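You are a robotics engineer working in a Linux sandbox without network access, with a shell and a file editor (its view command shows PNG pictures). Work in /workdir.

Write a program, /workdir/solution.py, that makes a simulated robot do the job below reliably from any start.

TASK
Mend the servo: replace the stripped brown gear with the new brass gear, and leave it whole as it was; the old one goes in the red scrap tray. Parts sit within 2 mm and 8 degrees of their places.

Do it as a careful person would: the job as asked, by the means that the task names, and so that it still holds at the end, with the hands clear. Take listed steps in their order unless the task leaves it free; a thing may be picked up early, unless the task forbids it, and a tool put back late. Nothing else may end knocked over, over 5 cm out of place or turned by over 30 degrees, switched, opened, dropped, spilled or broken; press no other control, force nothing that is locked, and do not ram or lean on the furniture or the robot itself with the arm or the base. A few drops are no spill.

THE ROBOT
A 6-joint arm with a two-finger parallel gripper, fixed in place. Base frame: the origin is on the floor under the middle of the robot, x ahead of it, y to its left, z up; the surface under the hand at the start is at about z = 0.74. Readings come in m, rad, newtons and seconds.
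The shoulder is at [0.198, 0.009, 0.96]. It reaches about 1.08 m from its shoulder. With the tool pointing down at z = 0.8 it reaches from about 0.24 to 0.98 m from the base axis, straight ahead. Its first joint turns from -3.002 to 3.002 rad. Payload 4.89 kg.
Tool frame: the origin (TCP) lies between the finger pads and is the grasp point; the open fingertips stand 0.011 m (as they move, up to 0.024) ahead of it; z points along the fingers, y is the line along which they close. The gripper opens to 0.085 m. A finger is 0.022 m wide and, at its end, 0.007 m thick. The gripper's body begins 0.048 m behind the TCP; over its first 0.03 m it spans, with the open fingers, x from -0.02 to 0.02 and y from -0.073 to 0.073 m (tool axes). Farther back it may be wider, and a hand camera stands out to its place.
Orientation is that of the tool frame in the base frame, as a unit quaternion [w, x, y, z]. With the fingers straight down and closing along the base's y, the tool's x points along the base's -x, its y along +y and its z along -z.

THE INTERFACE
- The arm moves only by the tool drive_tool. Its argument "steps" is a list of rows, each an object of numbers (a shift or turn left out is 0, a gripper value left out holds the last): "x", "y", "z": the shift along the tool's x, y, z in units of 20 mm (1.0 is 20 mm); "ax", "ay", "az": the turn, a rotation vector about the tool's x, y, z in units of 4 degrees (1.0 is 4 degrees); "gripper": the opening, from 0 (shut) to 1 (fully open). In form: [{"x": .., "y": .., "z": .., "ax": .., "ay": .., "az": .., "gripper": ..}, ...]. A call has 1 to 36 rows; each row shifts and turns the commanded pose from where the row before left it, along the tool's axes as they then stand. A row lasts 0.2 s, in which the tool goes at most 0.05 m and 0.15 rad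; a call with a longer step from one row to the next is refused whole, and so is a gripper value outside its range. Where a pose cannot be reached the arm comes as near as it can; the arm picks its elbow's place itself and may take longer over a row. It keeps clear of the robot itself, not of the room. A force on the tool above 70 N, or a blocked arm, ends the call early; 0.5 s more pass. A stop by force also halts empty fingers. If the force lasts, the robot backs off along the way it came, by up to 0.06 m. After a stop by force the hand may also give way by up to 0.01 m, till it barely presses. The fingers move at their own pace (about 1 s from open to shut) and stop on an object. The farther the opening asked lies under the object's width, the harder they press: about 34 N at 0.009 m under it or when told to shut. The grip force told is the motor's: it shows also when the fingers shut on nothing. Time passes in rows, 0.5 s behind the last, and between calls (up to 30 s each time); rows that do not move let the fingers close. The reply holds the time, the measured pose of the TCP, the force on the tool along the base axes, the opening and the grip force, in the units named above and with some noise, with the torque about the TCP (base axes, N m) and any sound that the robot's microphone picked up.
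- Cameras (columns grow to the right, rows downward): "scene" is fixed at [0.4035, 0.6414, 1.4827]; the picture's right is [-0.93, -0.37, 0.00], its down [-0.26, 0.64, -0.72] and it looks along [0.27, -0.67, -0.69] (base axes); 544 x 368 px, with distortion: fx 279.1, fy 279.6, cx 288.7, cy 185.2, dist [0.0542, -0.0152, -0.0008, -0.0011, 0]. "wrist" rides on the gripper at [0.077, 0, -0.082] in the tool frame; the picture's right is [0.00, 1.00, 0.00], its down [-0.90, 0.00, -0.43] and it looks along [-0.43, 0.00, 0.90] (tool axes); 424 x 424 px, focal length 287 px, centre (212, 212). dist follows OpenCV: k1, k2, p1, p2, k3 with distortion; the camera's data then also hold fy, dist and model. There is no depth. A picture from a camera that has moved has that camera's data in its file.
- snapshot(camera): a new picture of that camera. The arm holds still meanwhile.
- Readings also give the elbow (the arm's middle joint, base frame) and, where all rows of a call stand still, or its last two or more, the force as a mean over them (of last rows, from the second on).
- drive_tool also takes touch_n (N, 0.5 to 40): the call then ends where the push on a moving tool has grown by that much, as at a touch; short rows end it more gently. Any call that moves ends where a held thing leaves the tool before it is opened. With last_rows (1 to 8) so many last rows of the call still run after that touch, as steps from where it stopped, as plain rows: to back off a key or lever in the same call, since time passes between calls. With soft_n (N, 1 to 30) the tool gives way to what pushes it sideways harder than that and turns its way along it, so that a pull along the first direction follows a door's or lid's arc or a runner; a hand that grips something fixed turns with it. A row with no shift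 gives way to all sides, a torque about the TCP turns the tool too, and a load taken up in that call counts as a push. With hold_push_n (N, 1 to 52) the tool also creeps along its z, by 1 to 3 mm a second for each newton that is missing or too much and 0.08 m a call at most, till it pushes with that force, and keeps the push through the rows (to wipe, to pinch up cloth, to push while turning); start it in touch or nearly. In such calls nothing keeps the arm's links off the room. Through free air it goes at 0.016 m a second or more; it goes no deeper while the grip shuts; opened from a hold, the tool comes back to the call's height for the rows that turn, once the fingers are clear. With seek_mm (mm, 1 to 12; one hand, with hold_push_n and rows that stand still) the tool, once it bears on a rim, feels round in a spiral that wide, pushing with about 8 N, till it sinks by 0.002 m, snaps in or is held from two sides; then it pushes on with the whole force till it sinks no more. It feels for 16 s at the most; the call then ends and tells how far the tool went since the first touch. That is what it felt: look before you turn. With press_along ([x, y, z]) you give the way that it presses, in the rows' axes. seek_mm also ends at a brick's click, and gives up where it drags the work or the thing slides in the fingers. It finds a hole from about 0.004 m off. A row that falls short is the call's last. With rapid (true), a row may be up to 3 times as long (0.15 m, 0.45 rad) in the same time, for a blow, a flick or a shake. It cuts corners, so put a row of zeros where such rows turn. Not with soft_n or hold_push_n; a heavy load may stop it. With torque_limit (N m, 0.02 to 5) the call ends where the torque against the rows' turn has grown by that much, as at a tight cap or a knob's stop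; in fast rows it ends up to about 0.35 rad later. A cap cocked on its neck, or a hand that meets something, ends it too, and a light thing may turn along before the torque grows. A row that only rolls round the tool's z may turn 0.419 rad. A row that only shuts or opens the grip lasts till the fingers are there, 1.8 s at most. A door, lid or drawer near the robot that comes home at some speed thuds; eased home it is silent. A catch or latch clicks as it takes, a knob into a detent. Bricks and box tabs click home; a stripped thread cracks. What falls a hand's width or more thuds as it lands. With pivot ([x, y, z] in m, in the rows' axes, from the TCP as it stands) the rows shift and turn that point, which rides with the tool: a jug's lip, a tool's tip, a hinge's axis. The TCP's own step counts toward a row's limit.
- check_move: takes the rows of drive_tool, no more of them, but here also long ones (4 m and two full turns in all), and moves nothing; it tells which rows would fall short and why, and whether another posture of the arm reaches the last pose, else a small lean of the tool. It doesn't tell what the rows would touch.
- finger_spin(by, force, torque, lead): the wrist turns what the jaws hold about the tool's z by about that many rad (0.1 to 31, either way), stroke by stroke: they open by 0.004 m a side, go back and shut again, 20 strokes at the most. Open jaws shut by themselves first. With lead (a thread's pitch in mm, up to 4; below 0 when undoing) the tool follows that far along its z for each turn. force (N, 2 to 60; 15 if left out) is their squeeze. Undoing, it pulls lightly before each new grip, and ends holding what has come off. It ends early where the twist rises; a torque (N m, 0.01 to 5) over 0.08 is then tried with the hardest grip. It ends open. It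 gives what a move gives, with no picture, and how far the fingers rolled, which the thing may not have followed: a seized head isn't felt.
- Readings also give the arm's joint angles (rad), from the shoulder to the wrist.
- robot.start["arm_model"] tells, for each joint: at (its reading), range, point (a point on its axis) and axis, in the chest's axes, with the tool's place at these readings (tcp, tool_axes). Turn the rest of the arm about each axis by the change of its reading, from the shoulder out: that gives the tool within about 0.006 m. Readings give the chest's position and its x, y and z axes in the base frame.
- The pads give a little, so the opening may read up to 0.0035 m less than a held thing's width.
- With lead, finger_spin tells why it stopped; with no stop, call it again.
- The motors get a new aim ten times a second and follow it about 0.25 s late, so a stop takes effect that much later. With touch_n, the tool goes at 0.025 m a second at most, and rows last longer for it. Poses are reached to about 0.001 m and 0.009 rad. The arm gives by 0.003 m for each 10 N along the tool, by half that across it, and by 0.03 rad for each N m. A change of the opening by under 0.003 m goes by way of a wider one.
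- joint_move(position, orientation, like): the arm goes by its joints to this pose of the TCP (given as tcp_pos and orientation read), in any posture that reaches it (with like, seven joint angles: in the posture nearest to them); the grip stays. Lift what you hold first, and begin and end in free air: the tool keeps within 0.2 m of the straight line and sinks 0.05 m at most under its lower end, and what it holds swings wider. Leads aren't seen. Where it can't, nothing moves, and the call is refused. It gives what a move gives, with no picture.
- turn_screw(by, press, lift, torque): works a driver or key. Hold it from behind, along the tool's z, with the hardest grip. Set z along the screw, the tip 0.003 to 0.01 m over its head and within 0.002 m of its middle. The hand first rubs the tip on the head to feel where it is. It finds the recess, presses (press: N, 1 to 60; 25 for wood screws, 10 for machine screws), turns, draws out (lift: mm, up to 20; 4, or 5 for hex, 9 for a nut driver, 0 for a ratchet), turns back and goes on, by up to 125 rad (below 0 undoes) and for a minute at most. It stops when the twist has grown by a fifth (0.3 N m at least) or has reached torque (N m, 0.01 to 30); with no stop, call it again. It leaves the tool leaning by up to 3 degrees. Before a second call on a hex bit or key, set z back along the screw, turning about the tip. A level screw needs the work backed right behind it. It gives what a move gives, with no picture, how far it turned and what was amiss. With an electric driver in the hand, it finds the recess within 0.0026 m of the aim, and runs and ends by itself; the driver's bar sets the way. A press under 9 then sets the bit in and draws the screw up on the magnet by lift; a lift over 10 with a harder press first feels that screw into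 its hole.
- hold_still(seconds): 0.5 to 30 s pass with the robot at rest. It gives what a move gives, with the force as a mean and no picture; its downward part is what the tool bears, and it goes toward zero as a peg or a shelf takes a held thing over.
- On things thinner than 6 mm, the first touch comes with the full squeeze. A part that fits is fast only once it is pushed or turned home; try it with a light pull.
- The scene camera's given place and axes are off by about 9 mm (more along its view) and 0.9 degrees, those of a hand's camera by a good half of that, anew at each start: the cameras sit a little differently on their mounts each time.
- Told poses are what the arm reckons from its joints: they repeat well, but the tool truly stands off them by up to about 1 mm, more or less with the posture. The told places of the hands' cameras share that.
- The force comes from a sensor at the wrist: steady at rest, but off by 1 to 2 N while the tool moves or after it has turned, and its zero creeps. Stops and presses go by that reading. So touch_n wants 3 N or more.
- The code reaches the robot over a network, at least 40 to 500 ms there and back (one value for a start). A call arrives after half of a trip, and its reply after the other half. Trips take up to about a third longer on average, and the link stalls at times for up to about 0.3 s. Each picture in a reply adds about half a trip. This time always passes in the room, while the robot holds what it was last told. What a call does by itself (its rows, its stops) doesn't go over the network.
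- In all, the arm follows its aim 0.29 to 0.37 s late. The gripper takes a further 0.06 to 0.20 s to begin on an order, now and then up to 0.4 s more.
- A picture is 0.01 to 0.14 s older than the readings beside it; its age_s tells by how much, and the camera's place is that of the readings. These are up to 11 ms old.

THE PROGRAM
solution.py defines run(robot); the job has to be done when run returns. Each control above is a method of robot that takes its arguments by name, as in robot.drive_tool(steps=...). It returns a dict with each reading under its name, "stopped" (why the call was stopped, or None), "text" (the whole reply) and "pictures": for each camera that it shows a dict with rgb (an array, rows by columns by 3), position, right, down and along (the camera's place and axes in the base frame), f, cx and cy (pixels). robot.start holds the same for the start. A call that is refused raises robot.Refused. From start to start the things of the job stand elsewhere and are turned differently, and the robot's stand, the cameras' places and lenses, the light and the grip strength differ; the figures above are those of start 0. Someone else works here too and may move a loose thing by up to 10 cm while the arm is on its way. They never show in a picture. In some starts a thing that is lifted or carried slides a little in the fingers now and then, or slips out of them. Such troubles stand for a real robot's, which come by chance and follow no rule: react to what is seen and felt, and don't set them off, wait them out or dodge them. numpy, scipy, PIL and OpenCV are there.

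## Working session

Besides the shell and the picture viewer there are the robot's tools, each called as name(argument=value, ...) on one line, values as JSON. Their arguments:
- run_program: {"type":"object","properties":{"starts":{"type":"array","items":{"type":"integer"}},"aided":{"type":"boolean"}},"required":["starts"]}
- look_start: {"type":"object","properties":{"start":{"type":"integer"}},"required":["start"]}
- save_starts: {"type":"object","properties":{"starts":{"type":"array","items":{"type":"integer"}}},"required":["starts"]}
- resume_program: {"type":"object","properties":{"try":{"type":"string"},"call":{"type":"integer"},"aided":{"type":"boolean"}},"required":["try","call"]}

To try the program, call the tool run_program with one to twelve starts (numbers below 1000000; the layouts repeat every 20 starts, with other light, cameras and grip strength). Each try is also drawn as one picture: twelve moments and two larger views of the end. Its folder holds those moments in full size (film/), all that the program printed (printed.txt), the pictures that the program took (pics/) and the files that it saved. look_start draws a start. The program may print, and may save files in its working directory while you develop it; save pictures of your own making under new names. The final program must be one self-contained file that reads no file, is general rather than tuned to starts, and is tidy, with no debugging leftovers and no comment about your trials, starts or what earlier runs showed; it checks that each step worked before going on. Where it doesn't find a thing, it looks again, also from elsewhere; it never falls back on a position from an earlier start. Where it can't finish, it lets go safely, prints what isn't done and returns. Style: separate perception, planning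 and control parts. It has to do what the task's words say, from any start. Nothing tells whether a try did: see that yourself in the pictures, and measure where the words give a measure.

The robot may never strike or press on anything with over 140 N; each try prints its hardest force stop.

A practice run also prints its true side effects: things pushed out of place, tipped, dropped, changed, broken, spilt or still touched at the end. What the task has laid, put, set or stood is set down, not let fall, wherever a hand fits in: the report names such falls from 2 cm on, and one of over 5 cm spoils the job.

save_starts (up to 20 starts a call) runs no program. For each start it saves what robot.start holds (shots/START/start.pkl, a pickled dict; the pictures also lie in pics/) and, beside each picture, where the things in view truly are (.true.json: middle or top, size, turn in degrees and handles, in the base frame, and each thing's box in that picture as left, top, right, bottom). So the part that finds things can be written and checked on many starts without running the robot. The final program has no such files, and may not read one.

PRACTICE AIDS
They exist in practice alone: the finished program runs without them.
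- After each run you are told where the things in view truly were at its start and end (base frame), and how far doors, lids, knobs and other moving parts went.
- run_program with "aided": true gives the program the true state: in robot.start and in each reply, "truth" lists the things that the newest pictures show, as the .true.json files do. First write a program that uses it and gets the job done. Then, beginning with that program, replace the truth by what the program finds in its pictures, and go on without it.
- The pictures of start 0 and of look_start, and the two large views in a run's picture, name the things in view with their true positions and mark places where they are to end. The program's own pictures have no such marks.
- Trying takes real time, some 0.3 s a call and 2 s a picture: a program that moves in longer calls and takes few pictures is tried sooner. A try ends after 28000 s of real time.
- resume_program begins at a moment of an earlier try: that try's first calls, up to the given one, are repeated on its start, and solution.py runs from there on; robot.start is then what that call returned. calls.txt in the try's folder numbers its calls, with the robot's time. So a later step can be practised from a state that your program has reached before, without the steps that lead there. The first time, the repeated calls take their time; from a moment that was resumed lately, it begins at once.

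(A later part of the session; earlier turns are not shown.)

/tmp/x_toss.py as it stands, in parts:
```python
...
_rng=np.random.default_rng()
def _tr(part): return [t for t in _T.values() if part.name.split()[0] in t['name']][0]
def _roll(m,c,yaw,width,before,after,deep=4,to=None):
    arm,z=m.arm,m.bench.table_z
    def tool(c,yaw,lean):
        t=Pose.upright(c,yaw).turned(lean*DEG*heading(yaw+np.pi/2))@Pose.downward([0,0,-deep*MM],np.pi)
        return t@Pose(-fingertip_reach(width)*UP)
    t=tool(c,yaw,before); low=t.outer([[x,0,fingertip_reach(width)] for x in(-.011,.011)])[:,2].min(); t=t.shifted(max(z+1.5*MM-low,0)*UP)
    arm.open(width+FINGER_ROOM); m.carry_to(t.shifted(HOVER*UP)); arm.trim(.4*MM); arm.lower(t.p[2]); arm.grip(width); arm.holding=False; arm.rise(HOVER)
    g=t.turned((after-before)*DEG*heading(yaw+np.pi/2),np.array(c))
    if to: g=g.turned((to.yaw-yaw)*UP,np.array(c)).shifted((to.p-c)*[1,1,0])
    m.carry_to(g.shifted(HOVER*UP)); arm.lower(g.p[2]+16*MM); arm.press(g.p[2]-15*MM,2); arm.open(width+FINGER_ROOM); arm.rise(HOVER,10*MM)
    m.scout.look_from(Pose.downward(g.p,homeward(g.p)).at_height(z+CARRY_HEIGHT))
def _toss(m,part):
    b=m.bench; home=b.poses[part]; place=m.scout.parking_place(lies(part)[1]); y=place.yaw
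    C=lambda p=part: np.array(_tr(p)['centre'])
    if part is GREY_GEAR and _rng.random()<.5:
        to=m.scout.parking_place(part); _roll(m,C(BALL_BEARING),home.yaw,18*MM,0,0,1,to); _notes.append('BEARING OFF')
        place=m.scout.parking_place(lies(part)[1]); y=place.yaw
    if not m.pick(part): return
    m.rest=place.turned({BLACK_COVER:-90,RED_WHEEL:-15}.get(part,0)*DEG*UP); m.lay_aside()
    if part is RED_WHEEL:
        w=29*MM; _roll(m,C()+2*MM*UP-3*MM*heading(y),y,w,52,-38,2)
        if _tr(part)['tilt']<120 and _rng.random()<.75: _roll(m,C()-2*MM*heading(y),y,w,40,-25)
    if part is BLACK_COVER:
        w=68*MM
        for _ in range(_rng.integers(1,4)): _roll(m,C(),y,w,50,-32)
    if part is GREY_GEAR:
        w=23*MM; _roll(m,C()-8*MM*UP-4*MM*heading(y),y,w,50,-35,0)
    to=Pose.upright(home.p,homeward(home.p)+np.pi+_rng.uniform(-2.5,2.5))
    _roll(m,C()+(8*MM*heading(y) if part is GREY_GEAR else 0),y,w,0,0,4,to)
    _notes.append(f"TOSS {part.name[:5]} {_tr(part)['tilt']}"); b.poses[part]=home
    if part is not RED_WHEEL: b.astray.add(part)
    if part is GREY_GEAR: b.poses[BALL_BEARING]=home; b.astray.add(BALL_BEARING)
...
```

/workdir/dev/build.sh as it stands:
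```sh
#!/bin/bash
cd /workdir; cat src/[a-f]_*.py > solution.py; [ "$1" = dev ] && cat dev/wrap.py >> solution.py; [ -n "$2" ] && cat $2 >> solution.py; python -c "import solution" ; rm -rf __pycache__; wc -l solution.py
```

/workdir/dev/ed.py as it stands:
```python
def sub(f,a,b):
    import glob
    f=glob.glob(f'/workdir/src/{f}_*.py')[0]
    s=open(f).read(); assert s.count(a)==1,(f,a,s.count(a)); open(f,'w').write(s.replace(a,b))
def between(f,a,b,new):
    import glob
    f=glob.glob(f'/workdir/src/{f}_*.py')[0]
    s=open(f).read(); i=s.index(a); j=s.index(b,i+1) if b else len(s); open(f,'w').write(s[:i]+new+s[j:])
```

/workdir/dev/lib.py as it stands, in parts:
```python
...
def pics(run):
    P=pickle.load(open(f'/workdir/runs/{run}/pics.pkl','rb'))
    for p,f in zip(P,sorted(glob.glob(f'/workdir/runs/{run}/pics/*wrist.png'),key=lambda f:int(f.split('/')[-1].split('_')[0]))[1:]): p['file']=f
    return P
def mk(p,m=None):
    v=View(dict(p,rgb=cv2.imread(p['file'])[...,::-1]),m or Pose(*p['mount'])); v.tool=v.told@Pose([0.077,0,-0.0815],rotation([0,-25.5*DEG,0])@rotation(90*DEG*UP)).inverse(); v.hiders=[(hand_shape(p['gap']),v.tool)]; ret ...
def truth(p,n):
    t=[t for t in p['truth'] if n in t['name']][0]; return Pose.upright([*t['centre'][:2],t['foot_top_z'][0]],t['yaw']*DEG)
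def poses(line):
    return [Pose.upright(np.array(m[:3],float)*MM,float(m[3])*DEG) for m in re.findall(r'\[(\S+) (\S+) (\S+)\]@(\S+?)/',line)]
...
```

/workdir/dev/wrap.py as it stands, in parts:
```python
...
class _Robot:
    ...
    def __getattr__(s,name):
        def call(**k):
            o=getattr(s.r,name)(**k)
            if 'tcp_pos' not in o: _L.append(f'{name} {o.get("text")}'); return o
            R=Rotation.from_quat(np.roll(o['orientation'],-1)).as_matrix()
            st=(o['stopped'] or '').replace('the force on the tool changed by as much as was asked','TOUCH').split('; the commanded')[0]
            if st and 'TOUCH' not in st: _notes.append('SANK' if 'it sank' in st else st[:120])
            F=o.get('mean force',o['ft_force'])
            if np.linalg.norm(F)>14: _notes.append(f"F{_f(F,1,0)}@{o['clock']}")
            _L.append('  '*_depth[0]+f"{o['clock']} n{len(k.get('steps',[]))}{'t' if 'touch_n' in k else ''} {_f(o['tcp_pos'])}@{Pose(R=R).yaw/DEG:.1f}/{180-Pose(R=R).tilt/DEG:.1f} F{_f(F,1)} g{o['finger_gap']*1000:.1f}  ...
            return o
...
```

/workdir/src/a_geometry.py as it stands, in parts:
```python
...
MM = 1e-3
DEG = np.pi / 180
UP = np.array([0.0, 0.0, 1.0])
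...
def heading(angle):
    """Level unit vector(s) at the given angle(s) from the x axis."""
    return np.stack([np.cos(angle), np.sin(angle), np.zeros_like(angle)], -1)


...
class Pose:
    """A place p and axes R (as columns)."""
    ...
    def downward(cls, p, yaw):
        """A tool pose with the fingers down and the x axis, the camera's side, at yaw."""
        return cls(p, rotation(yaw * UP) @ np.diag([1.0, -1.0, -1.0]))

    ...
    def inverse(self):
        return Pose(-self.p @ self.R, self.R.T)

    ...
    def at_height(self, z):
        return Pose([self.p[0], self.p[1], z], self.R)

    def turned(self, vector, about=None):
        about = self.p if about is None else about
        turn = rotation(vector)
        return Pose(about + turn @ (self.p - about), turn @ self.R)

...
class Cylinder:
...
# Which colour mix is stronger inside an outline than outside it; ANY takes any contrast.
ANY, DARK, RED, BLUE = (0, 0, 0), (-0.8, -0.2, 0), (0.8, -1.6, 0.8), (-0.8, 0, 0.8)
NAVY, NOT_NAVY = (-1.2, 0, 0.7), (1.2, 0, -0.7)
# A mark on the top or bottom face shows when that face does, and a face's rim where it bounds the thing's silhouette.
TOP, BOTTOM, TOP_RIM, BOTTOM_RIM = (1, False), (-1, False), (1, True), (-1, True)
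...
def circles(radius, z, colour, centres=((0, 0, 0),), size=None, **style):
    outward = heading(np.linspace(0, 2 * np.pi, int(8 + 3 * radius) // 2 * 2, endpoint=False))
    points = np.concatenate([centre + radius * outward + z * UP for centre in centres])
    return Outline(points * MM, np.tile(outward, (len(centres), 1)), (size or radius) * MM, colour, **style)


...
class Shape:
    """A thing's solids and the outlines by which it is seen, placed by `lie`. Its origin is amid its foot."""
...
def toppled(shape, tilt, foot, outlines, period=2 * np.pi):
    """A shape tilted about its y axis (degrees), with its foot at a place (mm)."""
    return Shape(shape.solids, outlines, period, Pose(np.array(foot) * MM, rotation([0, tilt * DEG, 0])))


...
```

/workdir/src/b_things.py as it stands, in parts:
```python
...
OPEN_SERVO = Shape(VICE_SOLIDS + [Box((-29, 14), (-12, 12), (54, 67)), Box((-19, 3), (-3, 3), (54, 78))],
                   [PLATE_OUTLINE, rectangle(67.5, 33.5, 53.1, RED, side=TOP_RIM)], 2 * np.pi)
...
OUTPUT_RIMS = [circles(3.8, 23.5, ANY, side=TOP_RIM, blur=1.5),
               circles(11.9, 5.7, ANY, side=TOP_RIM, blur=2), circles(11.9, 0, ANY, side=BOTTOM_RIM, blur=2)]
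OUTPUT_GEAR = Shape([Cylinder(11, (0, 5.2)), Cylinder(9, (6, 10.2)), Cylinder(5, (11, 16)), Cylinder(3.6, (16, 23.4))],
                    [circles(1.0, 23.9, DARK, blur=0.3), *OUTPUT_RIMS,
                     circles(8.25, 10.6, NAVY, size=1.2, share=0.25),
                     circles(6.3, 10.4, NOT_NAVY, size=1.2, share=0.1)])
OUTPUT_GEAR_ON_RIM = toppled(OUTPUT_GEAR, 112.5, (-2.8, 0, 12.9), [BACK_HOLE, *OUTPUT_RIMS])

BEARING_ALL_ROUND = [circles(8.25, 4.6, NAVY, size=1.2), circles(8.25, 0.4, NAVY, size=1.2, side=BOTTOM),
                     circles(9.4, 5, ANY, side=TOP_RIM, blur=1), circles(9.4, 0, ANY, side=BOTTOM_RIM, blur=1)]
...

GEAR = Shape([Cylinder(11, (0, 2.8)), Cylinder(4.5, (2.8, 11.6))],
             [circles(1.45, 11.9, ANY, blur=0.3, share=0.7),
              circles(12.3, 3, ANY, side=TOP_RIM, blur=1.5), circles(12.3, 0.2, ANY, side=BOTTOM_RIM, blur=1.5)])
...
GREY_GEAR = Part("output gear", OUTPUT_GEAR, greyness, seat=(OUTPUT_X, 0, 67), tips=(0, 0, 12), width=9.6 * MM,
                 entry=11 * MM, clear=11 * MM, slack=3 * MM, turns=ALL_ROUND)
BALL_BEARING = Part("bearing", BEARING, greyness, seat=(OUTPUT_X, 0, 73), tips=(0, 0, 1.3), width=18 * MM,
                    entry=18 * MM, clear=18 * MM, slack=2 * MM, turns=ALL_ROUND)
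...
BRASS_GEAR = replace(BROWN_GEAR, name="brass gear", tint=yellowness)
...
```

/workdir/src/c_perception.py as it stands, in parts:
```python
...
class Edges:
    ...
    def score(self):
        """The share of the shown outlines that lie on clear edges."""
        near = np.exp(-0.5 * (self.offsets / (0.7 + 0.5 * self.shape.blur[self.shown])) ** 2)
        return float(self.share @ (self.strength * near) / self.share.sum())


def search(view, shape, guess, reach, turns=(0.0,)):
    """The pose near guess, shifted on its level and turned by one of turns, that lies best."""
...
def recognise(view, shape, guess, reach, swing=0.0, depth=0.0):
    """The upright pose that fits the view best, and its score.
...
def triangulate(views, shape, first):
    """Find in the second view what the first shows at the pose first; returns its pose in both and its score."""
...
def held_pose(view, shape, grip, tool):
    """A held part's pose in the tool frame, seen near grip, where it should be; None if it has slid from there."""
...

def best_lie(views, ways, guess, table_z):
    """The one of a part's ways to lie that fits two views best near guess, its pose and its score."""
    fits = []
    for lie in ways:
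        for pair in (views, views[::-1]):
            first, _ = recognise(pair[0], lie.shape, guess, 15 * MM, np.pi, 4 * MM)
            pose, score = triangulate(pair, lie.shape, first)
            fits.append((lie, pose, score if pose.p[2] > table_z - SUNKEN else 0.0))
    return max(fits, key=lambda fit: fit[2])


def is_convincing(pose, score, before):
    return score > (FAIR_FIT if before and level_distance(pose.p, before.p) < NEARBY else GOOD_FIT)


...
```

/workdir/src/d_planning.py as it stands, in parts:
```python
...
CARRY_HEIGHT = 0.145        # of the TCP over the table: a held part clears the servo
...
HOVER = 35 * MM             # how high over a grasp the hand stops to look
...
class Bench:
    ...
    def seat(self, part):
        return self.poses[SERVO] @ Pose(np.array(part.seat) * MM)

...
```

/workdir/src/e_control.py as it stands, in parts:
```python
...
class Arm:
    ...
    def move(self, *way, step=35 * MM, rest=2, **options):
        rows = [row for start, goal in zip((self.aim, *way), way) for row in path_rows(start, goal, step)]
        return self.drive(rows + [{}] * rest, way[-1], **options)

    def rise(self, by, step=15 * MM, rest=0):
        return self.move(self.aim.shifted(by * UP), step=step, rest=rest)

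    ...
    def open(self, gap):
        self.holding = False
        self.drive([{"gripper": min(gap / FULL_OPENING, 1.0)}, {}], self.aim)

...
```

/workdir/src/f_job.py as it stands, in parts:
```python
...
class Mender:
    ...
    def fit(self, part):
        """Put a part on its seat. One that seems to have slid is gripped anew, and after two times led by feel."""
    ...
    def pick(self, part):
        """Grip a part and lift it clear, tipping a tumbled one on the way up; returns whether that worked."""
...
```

View /workdir/dev/v.png

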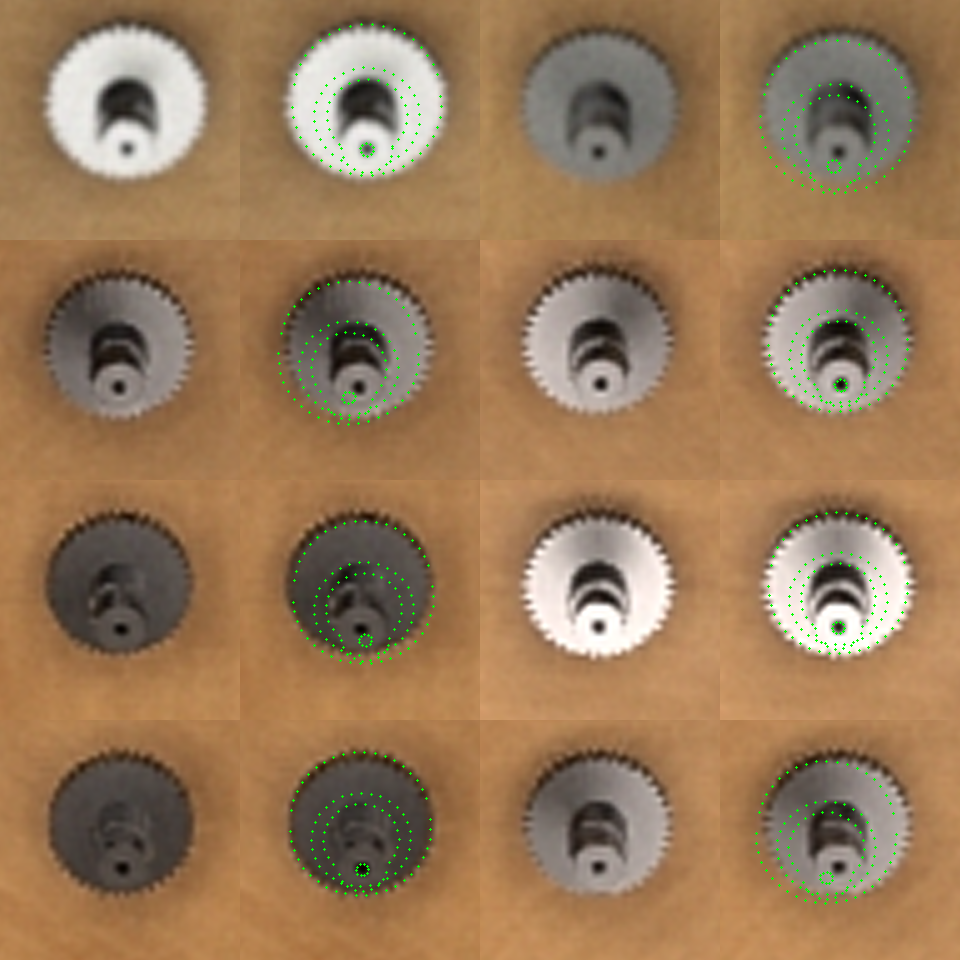

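```bash
cd /workdir; cat > /tmp/e5.py <<'E'
exec(open('/workdir/dev/ed.py').read())
sub('b','''*OUTPUT_RIMS,
                     circles(8.25, 10.6, NAVY, size=1.2, share=0.25),
                     circles(6.3, 10.4, NOT_NAVY, size=1.2, share=0.1)])''','*OUTPUT_RIMS])')
between('c','def best_lie','def is_convincing','''def best_lie(views, ways, guess, table_z):
    """The way to lie in which a part near guess fits two views and the table's level best, its pose and its score."""
    def merit(fit):
        height = (fit[1].p[2] - table_z) / MM
        return fit[2] - max(-0.05 * height, 0.02 * height)

    fits = [(lie, *triangulate(pair, lie.shape, recognise(pair[0], lie.shape, guess, 15 * MM, np.pi, 4 * MM)[0]))
            for lie in ways for pair in (views, views[::-1])]
    return max(fits, key=merit)


''')
E
python /tmp/e5.py; python dev/tumbled.py output,bearing 082; python dev/again.py OUTPUT_GEAR 065 045 052 058; python dev/scores.py 065 output
```

```text
BEARING 5 score [0.89 0.9  0.91] margin [0.15 0.15 0.21] z [-0.01  1.01  1.41] yaw 0.0 ['0820:94', '0821:133', '0822:87']
OUTPUT_GEAR 8 score [0.76 0.78 0.83] margin [0.24 0.25 0.28] z [-0.5  -0.05  0.41] yaw 0.0 ['0823:74', '0821:50', '0820:66']
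OUTPUT_GEAR_ON_RIM 8 score [0.69 0.83 0.87] margin [0.11 0.25 0.27] z [-2.96 -1.19  0.89] yaw 0.0 ['0822:67', '0823:55', '0820:55']
held 24 old [0.85 0.87 0.93] new [0.9  0.91 0.96] shift [ 0.15 -0.24 -0.36] [0.48 0.67 0.91] ('045_start788168', '42')
loose 38 old [0.8  0.85 0.9 ] new [0.79 0.8  0.83] shift [0.01 0.01 0.  ] [0.07 0.1  0.22] ('058_start700000', '27')
seated 17 old [0.86 0.87 0.89] new [0.81 0.81 0.87] shift [-0.03 -0.03  0.03] [0.28 0.26 0.24] ('058_start12', '214')
('output gear', 'measurements') 50 [0.8  0.82 0.84 0.88] [-0.04 -0.05] [0.49 0.34]
('output gear', 'overlook') 11 [0.72 0.73 0.76 0.84] [-0.18 -0.24] [0.48 0.49]
[(0.72, 'start832002', 35), (0.76, 'start833003', 30), (0.8, 'start832002', 43), (0.81, 'start832002', 36), (0.82, 'start830000', 26), (0.82, 'start836006', 30), (0.82, 'start832002', 26), (0.83, 'start831001', 30), (0.83, 'start833003', 26), (0.83, 'start835005', 37)]
```

```bash
cd /workdir; cat > /tmp/c5.py <<'E'
exec(open('/workdir/dev/lib.py').read())
A=[]
for r in [r.split('/')[-2] for a in ('065','045','058','082','053') for r in sorted(glob.glob(f'/workdir/runs/{a}*/log.txt'))]:
    P=pics(r)
    for l in open(f'/workdir/runs/{r}/log.txt'):
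        m=re.search(r'= held_pose\(view(\d+), OUTPUT_GEAR, \[(.*?)\]@(\S+?)/',l)
        if m and 'None' not in l:
            v=mk(P[int(m[1])]); g=Pose.downward(np.array(m[2].split(),float)*MM,float(m[3])*DEG)
            po,s=recognise(v,OUTPUT_GEAR,v.tool@g,5*MM,24*DEG,1*MM); h=held_pose(v,OUTPUT_GEAR,g,v.tool); o=poses(l)[-1]
            A.append([np.linalg.norm(po.p-(v.tool@g).p)/MM,np.linalg.norm(poses(prev)[-1].p-poses(prev)[0].p)/MM,*(h.p-g.p)/MM,*(o.p-g.p)/MM,*(h.p-o.p)/MM])
        prev=l
A=np.array(A); print(len(A)); print(A.mean(0)); print(A.std(0)); print(np.abs(A).max(0))
E
python /tmp/c5.py
```

```text
33
[ 0.37  0.58 -0.   -0.02 -0.09  0.08  0.06 -0.02 -0.08 -0.08 -0.08]
[0.18 0.23 0.1  0.14 0.31 0.12 0.2  0.34 0.09 0.2  0.22]
[0.81 1.02 0.25 0.29 0.83 0.3  0.46 0.84 0.2  0.47 0.57]
```

```bash
cd /workdir; python - <<'E'
exec(open('/workdir/dev/ed.py').read())
sub('a','''ANY, DARK, RED, BLUE = (0, 0, 0), (-0.8, -0.2, 0), (0.8, -1.6, 0.8), (-0.8, 0, 0.8)
NAVY, NOT_NAVY = (-1.2, 0, 0.7), (1.2, 0, -0.7)
''','''ANY, DARK, RED, BLUE, NAVY = (0, 0, 0), (-0.8, -0.2, 0), (0.8, -1.6, 0.8), (-0.8, 0, 0.8), (-1.2, 0, 0.7)
''')
E
cat > /tmp/c6.py <<'E'
exec(open('/workdir/dev/lib.py').read())
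from collections import defaultdict
D=defaultdict(list)
for r in [r.split('/')[-2] for a in ('065','045','082') for r in sorted(glob.glob(f'/workdir/runs/{a}*/log.txt'))]:
    P=pics(r)
    for l in open(f'/workdir/runs/{r}/log.txt'):
        m=re.search(r'= refine \(view(\d+), view(\d+)\) (GEAR|OUTPUT_GEAR) ',l)
        if m and poses(l)[-1].p[2]>.795 and P[int(m[1])]['tag']=='measurements' and P[0]['truth']:
            p=P[int(m[1])]; V=[mk(P[int(m[k])]) for k in (1,2)]; S=truth(p,'vice').at_height(p['table_z'])
            part=GREY_GEAR if m[3]=='GEAR' else BALL_BEARING; seat=S@Pose(np.array(part.seat)*MM)
            for v in V: v.hiders+=[(GEAR,S@Pose(np.array(BRASS_GEAR.seat)*MM))]+([(OUTPUT_GEAR,poses(l)[-1]),(OPEN_SERVO,S)] if part is BALL_BEARING else [])
            f,s1=recognise(V[0],part.shape,seat,(5 if part is GREY_GEAR else 25)*MM); po,s=triangulate(V,part.shape,f); o=(seat.inverse()@po).p/MM
            D[part.name,truth(p,part.name.split()[0]).p[2]>.8].append([min(s,s1),np.hypot(*o[:2]),o[2]])
for k,v in D.items():
    v=np.array(sorted(v)); print(k,len(v)); print(np.percentile(v,[0,50,100],axis=0).T if k[1] else v[-4:])
E
python /tmp/c6.py
```

```text
('output gear', np.False_) 18
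[[  0.52   2.26   1.02]
 [  0.58   4.51  -0.48]
 [  0.58   0.79 -12.14]
 [  0.63   0.57 -12.03]]
('bearing', np.True_) 12
[[ 0.62  0.72  0.84]
 [ 0.34  0.59  1.2 ]
 [-0.17  0.25  0.75]]
('bearing', np.False_) 6
[[ 0.37 22.34 -5.9 ]
 [ 0.38  7.17 -8.46]
 [ 0.46  4.53 -5.08]
 [ 0.51  5.92 -9.56]]
```

```bash
cd /workdir; python - <<'E'
exec(open('/workdir/dev/ed.py').read())
sub('a','''ANY, DARK, RED, BLUE, NAVY = (0, 0, 0), (-0.8, -0.2, 0), (0.8, -1.6, 0.8), (-0.8, 0, 0.8), (-1.2, 0, 0.7)
''','''ANY, DARK, RED, BLUE = (0, 0, 0), (-0.8, -0.2, 0), (0.8, -1.6, 0.8), (-0.8, 0, 0.8)
NAVY, NOT_NAVY = (-1.2, 0, 0.7), (1.2, 0, -0.7)
''')
between('b','BEARING_ALL_ROUND = ','GEAR = Shape([Cylinder(11, (0, 2.8','''BEARING_RIMS = [circles(9.2, 4.8, ANY, side=TOP_RIM, blur=1.5), circles(9.2, 0.2, ANY, side=BOTTOM_RIM, blur=1.5)]
BEARING = Shape([Cylinder(8.8, (0.5, 4.2))],
                [circles(8.25, 4.6, NAVY, size=1.2), circles(6.3, 4.4, NOT_NAVY, size=1.2, share=0.5), *BEARING_RIMS])
BEARING_ON_RIM = toppled(BEARING, 90, (-2.5, 0, 9.2), BEARING_RIMS, np.pi)

''')
E
python /tmp/c6.py; python dev/tumbled.py bearing 082
python - <<'E'
s=open('/tmp/x_toss.py').read()
s=s.replace('''_notes.append('BEARING OFF')
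''','''_notes.append('BEARING OFF')
        if _rng.random()<.6:
            _roll(m,C(BALL_BEARING),y,18*MM,0,0,1,place); _roll(m,C(BALL_BEARING)-5*MM*heading(y),y,18*MM,52,-38,2)
            _roll(m,C(BALL_BEARING),y,18*MM,0,0,3,to.turned(_rng.uniform(-1,1)*UP)); _notes.append(f"{_tr(BALL_BEARING)['tilt']}")
''')
s=s.replace('''    _roll(m,C()+(8*MM*heading(y) if part is GREY_GEAR else 0),y,w,0,0,4,to)''','''    if part is GREY_GEAR: _roll(m,C()+8*MM*heading(y),y,w,0,26,4,to,True)
    else: _roll(m,C(),y,w,0,0,4,to)''')
s=s.replace('to=None):','to=None,quick=False):').replace('''arm.holding=False; arm.rise(HOVER)
    g=t.turned((after-before)*DEG*heading(yaw+np.pi/2),np.array(c))
''','''arm.holding=False
    g=t.turned((after-before)*DEG*heading(yaw+np.pi/2),np.array(c)); arm.move(g.at_height(z+CARRY_HEIGHT),step=25*MM)
''').replace('''    if not m.pick(part): return
''','''    if not m.pick(part): return
''')
open('/tmp/x_toss.py','w').write(s)
E
sed -i 's/np.linalg.norm(F)>14/np.linalg.norm(F)>18/' dev/wrap.py; dev/build.sh dev /tmp/x_toss.py
```

```text
('output gear', np.False_) 18
[[  0.52   2.26   1.02]
 [  0.58   4.51  -0.48]
 [  0.58   0.79 -12.14]
 [  0.63   0.57 -12.03]]
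('bearing', np.True_) 12
[[ 0.73  0.78  0.88]
 [ 0.26  0.59  1.21]
 [-0.33  0.23  1.  ]]
('bearing', np.False_) 6
[[  0.     8.74 -23.54]
 [  0.26  24.3   -0.05]
 [  0.36  22.    -5.13]
 [  0.37   4.64  -4.09]]
BEARING 5 score [0.93 0.94 0.95] margin [0.07 0.09 0.15] z [-0.14  0.83  1.22] yaw 0.0 ['0820:94', '0821:133', '0821:64']
1596 solution.py
```

run_program(starts=[3,4,5,11,17,8], aided=true)

```text
start 3: the program ran to its end; ended at 3656 s after 1850 calls; force stops 0; side effects: scrap tray was pushed out of place; picture: runs/085_start3/film.png
truly, at the start (base frame, m): servo in its vice middle [0.271, 0.493, 0.779], turned -44.0 degrees; new brass gear middle [0.316, 0.612, 0.746], turned -106.0 degrees; black gear cover middle [0.271, 0.493, 0.808], turned -44.0 degrees; red servo wheel middle [0.259, 0.505, 0.829], turned -44.0 degrees; white servo tray middle [0.54, 0.554, 0.749], turned 3.0 degrees; red scrap tray middle [0.122, 0.592, 0.755], turned 0.0 degrees
truly, at the end (base frame, m): servo in its vice middle [0.271, 0.493, 0.779], turned -44.0 degrees; black gear cover middle [0.271, 0.493, 0.808], turned -43.0 degrees; red servo wheel middle [0.259, 0.504, 0.829], turned 138.0 degrees; stripped brown gear middle [0.108, 0.381, 0.75], turned -19.0 degrees; scrap tray top [0.107, 0.382, 0.744], turned -98.0 degrees; teal junior t-shirt middle [-0.249, 0.566, 0.778], its own corners (two of the hem, then the upper outer ends) [[-0.226, 0.559, 0.773], [-0.247, 0.592, 0.746], [-0.273, 0.507, 0.745], [-0.309, 0.662, 0.745]], the middle of its top edge [-0.318, 0.581, 0.746], 17% lying open; white laundry tub middle [-0.26, 0.56, 0.775], turned 90.0 degrees
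Stopped: the brown gear was not found. Not done: see that the brown gear is still in the scrap tray.
TRUTH ['wheel[-0.3 -0.4 -0.0]@-178/0']; 610 pics cpu 534; BEARING OFF; TOSS outpu 113; _RIM=113; _RIM=113; GEAR=0; _RIM=0; RING=0; TOSS cover 90; SIDE=90; SIDE=90; _TOP=180; SIDE=90; HOLE=0; HOLE=0; lower(); TOSS wheel 180; pick(wheel); _TOP=180; lower(); pick(wheel); _TOP=180; _TOP=180; _RIM=90; HEEL=0; FIND scrap tray; UNSCRAPPED; pick(brown gear); UNSCRAPPED

start 4: the program ran to its end; ended at 1930 s after 879 calls; force stops 0; side effects: none; picture: runs/085_start4/film.png
truly, at the start (base frame, m): servo in its vice middle [0.407, 0.586, 0.779], turned -19.0 degrees; new brass gear middle [0.637, 0.499, 0.75], turned 0.0 degrees; black gear cover middle [0.407, 0.586, 0.808], turned -19.0 degrees; red servo wheel middle [0.392, 0.591, 0.829], turned -19.0 degrees; scrap tray top [0.205, 0.572, 0.744], turned 13.0 degrees; red scrap tray middle [0.205, 0.572, 0.755], turned 13.0 degrees; teal junior t-shirt middle [-0.199, 0.566, 0.778], its own corners (two of the hem, then the upper outer ends) [[-0.176, 0.559, 0.773], [-0.197, 0.592, 0.746], [-0.223, 0.507, 0.745], [-0.259, 0.662, 0.745]], the middle of its top edge [-0.268, 0.581, 0.746], 17% lying open; white laundry tub middle [-0.21, 0.56, 0.775], turned 90.0 degrees
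truly, at the end (base frame, m): servo in its vice middle [0.407, 0.586, 0.779], turned -19.0 degrees; black gear cover middle [0.407, 0.586, 0.808], turned -18.0 degrees; red servo wheel middle [0.392, 0.591, 0.829], turned -153.0 degrees; stripped brown gear middle [0.205, 0.574, 0.75], turned 70.0 degrees; scrap tray top [0.205, 0.572, 0.744], turned 13.0 degrees; red scrap tray middle [0.205, 0.572, 0.755], turned 13.0 degrees; servo leaflet middle [0.427, 0.8, 0.873], turned 2.0 degrees
The servo is mended and the brown gear is in the scrap tray.
TRUTH ['wheel[0.2 -0.2 -0.0]@-134/0']; 179 pics cpu 130; TOSS outpu 111; _RIM=111; _RIM=102; pick(output gear); _RIM=102; pick(output gear); _RIM=102; GEAR=0; lower(); TOSS cover 90; SIDE=90; SIDE=90; HOLE=0; TOSS wheel 179; pick(wheel); _TOP=179; stopped in row 5: the held thing left the tool; _TOP=180; _TOP=180; _RIM=90; HEEL=0

start 5: the program ran to its end; ended at 1910 s after 897 calls; force stops 0; side effects: none; picture: runs/085_start5/film.png
truly, at the start (base frame, m): servo in its vice middle [0.578, -0.268, 0.779], turned -78.0 degrees; new brass gear middle [0.673, -0.438, 0.746], turned 174.0 degrees; black gear cover middle [0.578, -0.268, 0.808], turned -78.0 degrees; red servo wheel middle [0.575, -0.252, 0.829], turned -78.0 degrees; scrap tray top [0.712, -0.238, 0.744], turned 175.0 degrees
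truly, at the end (base frame, m): servo in its vice middle [0.578, -0.268, 0.779], turned -78.0 degrees; grey output gear middle [0.575, -0.252, 0.819], turned 119.0 degrees; black gear cover middle [0.578, -0.268, 0.808], turned -78.0 degrees; red servo wheel middle [0.575, -0.253, 0.829], turned 147.0 degrees; stripped brown gear middle [0.712, -0.237, 0.75], turned -19.0 degrees; scrap tray top [0.712, -0.238, 0.744], turned 175.0 degrees; red scrap tray middle [0.712, -0.238, 0.755], turned 175.0 degrees; servo leaflet middle [0.914, -0.332, 0.873], turned -89.0 degrees
The servo is mended and the brown gear is in the scrap tray.
TRUTH ['wheel[0.7 0.2 -0.0]@-135/0', 'bearing[-0.3 0.4 -0.0]@172/180']; 187 pics cpu 175; TOSS outpu 113; _RIM=113; _RIM=113; GEAR=0; RING=180; stopped in row 3: the held thing left the tool; pick(bearing); TOSS cover 180; _TOP=180; _TOP=180; SIDE=90; HOLE=0; HOLE=0; TOSS wheel 180; pick(wheel); _TOP=180; _TOP=180; _RIM=90; HEEL=0

start 11: the program ran to its end; ended at 1635 s after 786 calls; force stops 0; side effects: none; picture: runs/085_start11/film.png
truly, at the start (base frame, m): servo in its vice middle [0.534, -0.283, 0.779], turned -48.0 degrees; new brass gear middle [0.665, -0.228, 0.746], turned 177.0 degrees; black gear cover middle [0.534, -0.283, 0.808], turned -48.0 degrees; red servo wheel middle [0.523, -0.271, 0.829], turned -48.0 degrees; scrap tray top [0.603, -0.067, 0.744], turned -84.0 degrees; red scrap tray middle [0.603, -0.067, 0.755], turned -84.0 degrees; white servo tray middle [0.615, -0.515, 0.749], turned -90.0 degrees
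truly, at the end (base frame, m): servo in its vice middle [0.533, -0.283, 0.779], turned -48.0 degrees; grey output gear middle [0.522, -0.271, 0.819], turned 116.0 degrees; black gear cover middle [0.533, -0.283, 0.808], turned -47.0 degrees; red servo wheel middle [0.523, -0.271, 0.829], turned -47.0 degrees; stripped brown gear middle [0.603, -0.066, 0.75], turned -7.0 degrees; scrap tray top [0.603, -0.067, 0.744], turned -84.0 degrees; red scrap tray middle [0.603, -0.067, 0.755], turned -84.0 degrees; servo leaflet middle [0.85, -0.268, 0.873], turned -93.0 degrees
The servo is mended and the brown gear is in the scrap tray.
TRUTH ok; 156 pics cpu 115; TOSS outpu 107; _RIM=107; _RIM=113; GEAR=0; TOSS cover 90; SIDE=90; SIDE=90; HOLE=0; HOLE=0; TOSS wheel 180; pick(wheel); _TOP=180; _TOP=180; _RIM=90; HEEL=0

start 17: the program ran to its end; ended at 2166 s after 1031 calls; force stops 0; side effects: none; picture: runs/085_start17/film.png
truly, at the start (base frame, m): servo in its vice middle [0.274, 0.509, 0.779], turned 10.0 degrees; new brass gear middle [0.511, 0.406, 0.746], turned -44.0 degrees; black gear cover middle [0.274, 0.509, 0.808], turned 10.0 degrees; red servo wheel middle [0.258, 0.506, 0.829], turned 10.0 degrees; scrap tray top [0.125, 0.629, 0.744], turned 0.0 degrees; teal junior t-shirt middle [-0.249, 0.566, 0.778], its own corners (two of the hem, then the upper outer ends) [[-0.226, 0.559, 0.773], [-0.247, 0.592, 0.746], [-0.273, 0.507, 0.745], [-0.309, 0.662, 0.745]], the middle of its top edge [-0.318, 0.581, 0.746], 17% lying open; white laundry tub middle [-0.26, 0.56, 0.775], turned 90.0 degrees; red scrap tray middle [0.125, 0.629, 0.755], turned 0.0 degrees
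truly, at the end (base frame, m): servo in its vice middle [0.273, 0.509, 0.779], turned 10.0 degrees; grey output gear middle [0.258, 0.506, 0.819], turned 172.0 degrees; black gear cover middle [0.273, 0.509, 0.808], turned 10.0 degrees; red servo wheel middle [0.258, 0.506, 0.829], turned 55.0 degrees; stripped brown gear middle [0.124, 0.63, 0.75], turned 78.0 degrees; scrap tray top [0.125, 0.63, 0.744], turned 0.0 degrees; red scrap tray middle [0.125, 0.63, 0.755], turned 0.0 degrees; servo leaflet middle [0.303, 0.808, 0.873], turned 0.0 degrees
The servo is mended and the brown gear is in the scrap tray.
TRUTH ['wheel[0.7 -0.3 -0.0]@45/0', 'bearing[0.9 0.6 -0.0]@-17/180']; 207 pics cpu 171; BEARING OFF; 90; TOSS outpu 113; _RIM=113; _RIM=113; GEAR=0; _RIM=90; _RIM=90; RING=130; SANK; TOSS cover 180; _TOP=180; _TOP=180; SIDE=90; HOLE=0; HOLE=0; TOSS wheel 180; pick(wheel); _TOP=180; _TOP=180; _RIM=90; HEEL=0

start 8: the program ran to its end; ended at 2123 s after 958 calls; force stops 0; side effects: none; picture: runs/085_start8/film.png
truly, at the start (base frame, m): servo in its vice middle [0.248, 0.634, 0.779], turned -8.0 degrees; new brass gear middle [0.327, 0.509, 0.746], turned -57.0 degrees; black gear cover middle [0.248, 0.634, 0.808], turned -8.0 degrees; red servo wheel middle [0.232, 0.636, 0.829], turned -8.0 degrees; scrap tray top [0.295, 0.379, 0.744], turned 90.0 degrees; teal junior t-shirt middle [-0.249, 0.566, 0.778], its own corners (two of the hem, then the upper outer ends) [[-0.226, 0.559, 0.773], [-0.247, 0.592, 0.746], [-0.273, 0.507, 0.745], [-0.31, 0.662, 0.745]], the middle of its top edge [-0.319, 0.581, 0.746], 17% lying open; white laundry tub middle [-0.26, 0.56, 0.775], turned 90.0 degrees
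truly, at the end (base frame, m): servo in its vice middle [0.248, 0.634, 0.779], turned -8.0 degrees; black gear cover middle [0.248, 0.634, 0.808], turned -8.0 degrees; red servo wheel middle [0.232, 0.636, 0.829], turned -7.0 degrees; stripped brown gear middle [0.295, 0.379, 0.75], turned 52.0 degrees; scrap tray top [0.295, 0.379, 0.744], turned 90.0 degrees; red scrap tray middle [0.295, 0.379, 0.755], turned 90.0 degrees
The servo is mended and the brown gear is in the scrap tray.
TRUTH ok; 203 pics cpu 178; BEARING OFF; TOSS outpu 113; _RIM=113; _RIM=113; GEAR=0; _RIM=0; pick(bearing); RING=0; SANK; TOSS cover 180; _TOP=180; _TOP=180; SIDE=90; HOLE=0; HOLE=0; TOSS wheel 180; pick(wheel); _TOP=180; _TOP=180; _RIM=90; HEEL=0
```

```bash
cd /workdir; S='s/  */ /g; s/((OPEN.*))//'; f=runs/085_start3/log.txt; grep -B14 -A10 -m1 "|scrap" $f | sed "$S" | cut -c1-190; grep "|scrap" $f | sed "$S" | cut -c1-190; echo; f=runs/085_start4/log.txt; grep -B7 "= pick(output gear) -> False" $f | sed "$S" | cut -c1-190; echo;  grep "|bearing\|> retrieve\|> set_down\|> pick" runs/085_start5/log.txt | sed "$S" | awk '/bearing.*\/180/{print; exit} {print}' | tail -12 | cut -c1-210
```

```text
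 = recognise(view82, BEARING_ON_RIM, [100.30 544.80 742.43]@-85.9/0.0, 0.0250, 0.4189) -> ([77.83 545.98 742.43]@-90.8/0.0, 0.8435)
 788.2 n12 [77.5 544.4 807.2]@180.0/0.1 F[1.7 1.1 -1.8] g17.3 
 pic 83
 = recognise(view83, BEARING_ON_RIM, [77.83 545.98 742.43]@-90.8/0.0, 0.0080, 0.4189) -> ([78.99 545.36 742.43]@-91.2/0.0, 0.7438)
 = refine (view82, view83) BEARING_ON_RIM [77.87 545.79 743.74]@-91.2/0.0 -> ([78.36 545.39 743.11]@-90.5/0.0, 0.6983)
 = locate(bearing) -> [78.36 545.39 743.11]@-90.5/0.0
 789.9 n3 [84.8 544.1 807.3]@180.0/0.2 F[1.5 1.1 -1.5] g17.3 
 791.4 n4 [84.8 544.1 807.4]@-179.8/0.2 F[1.4 0.5 -1.2] g17.3 
 792.9 n4 [84.9 544.2 807.1]@-179.8/0.2 F[1.9 0.7 -0.9] g17.3 
 794.5 n4 [85.7 544.6 806.7]@-179.7/0.2 F[2.0 0.8 -1.4] g17.3 
 796.0 n4 [85.2 545.4 806.4]@-179.8/0.3 F[1.9 1.2 -0.8] g17.3 
 = trim [-0.6 -1.2 0.8] -> [-0.2 0.1 -0.1] in 4
 798.9 n11t [85.4 545.1 771.8]@-179.8/0.3 F[-0.4 -0.1 -0.2] g17.3 
 = lower(0.7715) -> True
 800.9 n3 [85.4 545.1 771.8]@-179.9/0.2 F[-0.4 -0.4 -0.1] g2.9 |scrap [122 594 755]@0.0/0
 = grip(0.0050) -> True
 802.6 n5 [85.2 544.8 884.3]@-179.8/0.0 F[-0.4 -0.2 -1.7] g2.9 |brown [123 594 863]@78.0/0 |scrap [122 593 868]@0.0/0
 = pick(bearing) -> True
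 > lay_aside()
 > set_down([63.05 430.98 739.00]@171.7/0.0)
 807.5 n21 [63.6 423.9 802.7]@82.5/0.3 F[-3.5 -2.7 -0.3] g2.9 |brown [108 380 781]@-19.0/0 |scrap [107 381 786]@-98.0/0
 810.0 n9t [63.7 423.9 777.9]@82.5/0.3 F[0.1 0.8 -0.6] g2.9 |brown [108 380 756]@-19.0/0 |scrap [107 381 761]@-98.0/0
 = lower(0.7777) -> True
 812.6 n26t [63.7 424.4 771.9]@82.5/0.2 F[0.0 -0.4 0.2] g2.9 stopped in row 10: TOUCH |brown [108 380 750]@-19.0/0 |scrap [107 381 755]@-98.0/0
 813.9 n3 [63.7 424.5 771.9]@82.5/0.1 F[-0.3 -0.9 2.3] g2.9 
 800.9 n3 [85.4 545.1 771.8]@-179.9/0.2 F[-0.4 -0.4 -0.1] g2.9 |scrap [122 594 755]@0.0/0
 802.6 n5 [85.2 544.8 884.3]@-179.8/0.0 F[-0.4 -0.2 -1.7] g2.9 |brown [123 594 863]@78.0/0 |scrap [122 593 868]@0.0/0
 807.5 n21 [63.6 423.9 802.7]@82.5/0.3 F[-3.5 -2.7 -0.3] g2.9 |brown [108 380 781]@-19.0/0 |scrap [107 381 786]@-98.0/0
 810.0 n9t [63.7 423.9 777.9]@82.5/0.3 F[0.1 0.8 -0.6] g2.9 |brown [108 380 756]@-19.0/0 |scrap [107 381 761]@-98.0/0
 812.6 n26t [63.7 424.4 771.9]@82.5/0.2 F[0.0 -0.4 0.2] g2.9 stopped in row 10: TOUCH |brown [108 380 750]@-19.0/0 |scrap [107 381 755]@-98.0/0

 pic 57
 = recognise(view57, OUTPUT_GEAR_ON_RIM, [295.15 411.97 743.00]@145.4/0.0, 0.0250, 0.4189) -> ([295.80 413.31 743.00]@146.3/0.0, 0.7601)
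 591.9 n13 [296.5 413.1 808.0]@-33.4/0.1 F[-1.5 -1.2 -1.5] g35.5 
 pic 58
 = recognise(view58, OUTPUT_GEAR_ON_RIM, [295.80 413.31 743.00]@146.3/0.0, 0.0080, 0.4189) -> ([297.32 410.33 743.00]@153.3/0.0, 0.8285)
 = refine (view57, view58) OUTPUT_GEAR_ON_RIM [292.97 412.97 734.10]@153.3/0.0 -> ([292.90 412.95 733.72]@152.1/0.0, 0.6883)
 = locate(output gear) -> None
 = pick(output gear) -> False
--
 pic 67
 = recognise(view67, OUTPUT_GEAR_ON_RIM, [295.73 411.58 740.81]@144.0/0.0, 0.0250, 0.4189) -> ([294.95 412.97 740.81]@148.2/0.0, 0.7440)
 642.2 n12 [295.2 412.6 806.0]@-31.5/0.1 F[-1.2 -1.3 -0.8] g35.5 
 pic 68
 = recognise(view68, OUTPUT_GEAR_ON_RIM, [294.95 412.97 740.81]@148.2/0.0, 0.0080, 0.4189) -> ([296.29 411.08 740.81]@147.8/0.0, 0.8378)
 = refine (view67, view68) OUTPUT_GEAR_ON_RIM [293.11 412.82 734.68]@147.8/0.0 -> ([293.13 412.87 734.49]@147.4/0.0, 0.7238)
 = locate(output gear) -> None
 = pick(output gear) -> False

 335.5 n4 [490.2 -190.0 884.8]@101.8/0.1 F[0.8 -0.3 -0.5] g9.6 |output [491 -190 861]@-78.0/0 |bearing [491 -190 857]@-78.0/0
 342.2 n30 [490.4 -29.6 811.8]@-93.3/0.3 F[0.1 -3.8 3.1] g9.6 |output [491 -29 788]@87.0/0 |bearing [491 -29 784]@87.0/0
 344.8 n9t [490.4 -29.6 786.0]@-93.3/0.2 F[-1.3 0.3 -0.1] g9.6 |output [490 -29 762]@87.0/0 |bearing [491 -29 758]@87.0/0
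 348.2 n26t [490.1 -29.7 776.1]@-93.3/0.2 F[0.0 -0.8 -0.2] g9.6 stopped in row 14: TOUCH |output [490 -29 752]@87.0/0 |bearing [491 -29 749]@87.0/0
371.9 n15 [489.4 -52.2 884.9]@-93.4/35.0 F[-4.8 5.0 5.2] g21.6 |output [490 -40 868]@77.0/85 |bearing [491 -37 868]@84.0/85
374.0 n7 [488.6 -51.9 799.1]@-93.3/34.9 F[-4.8 4.2 4.3] g21.6 |output [490 -40 783]@77.0/85 |bearing [490 -36 782]@93.0/85
 376.2 n7t [488.9 -52.7 780.8]@-93.3/34.9 F[0.9 0.2 0.5] g21.6 |output [490 -40 764]@76.0/85 |bearing [490 -37 763]@87.0/85
 379.9 n36t [489.1 -52.6 768.7]@-93.3/34.9 F[-0.9 -1.3 -0.7] g21.6 stopped in row 16: TOUCH |output [490 -40 752]@76.0/85 |bearing [490 -37 751]@80.0/85
385.1 n2 [489.3 -52.7 768.6]@-93.3/35.0 F[-0.4 -0.8 -1.3] g35.2 |output [488 -47 748]@-128.0/113 |bearing [488 -44 749]@-124.0/117
 405.3 n3 [488.7 -39.1 768.8]@-93.2/0.0 F[0.5 -0.1 0.9] g22.8 |bearing [489 -45 749]@-124.0/119
407.5 n7 [488.7 -30.1 885.3]@-93.2/25.9 F[1.8 -1.9 -1.6] g22.8 |output [489 -46 870]@169.0/87 |bearing [488 -56 869]@-148.0/101
414.6 n32 [490.2 -198.0 801.2]@88.5/25.8 F[2.0 2.3 -3.0] g22.8 thud |output [491 -182 786]@-9.0/87 |bearing [446 -122 742]@138.0/180
```

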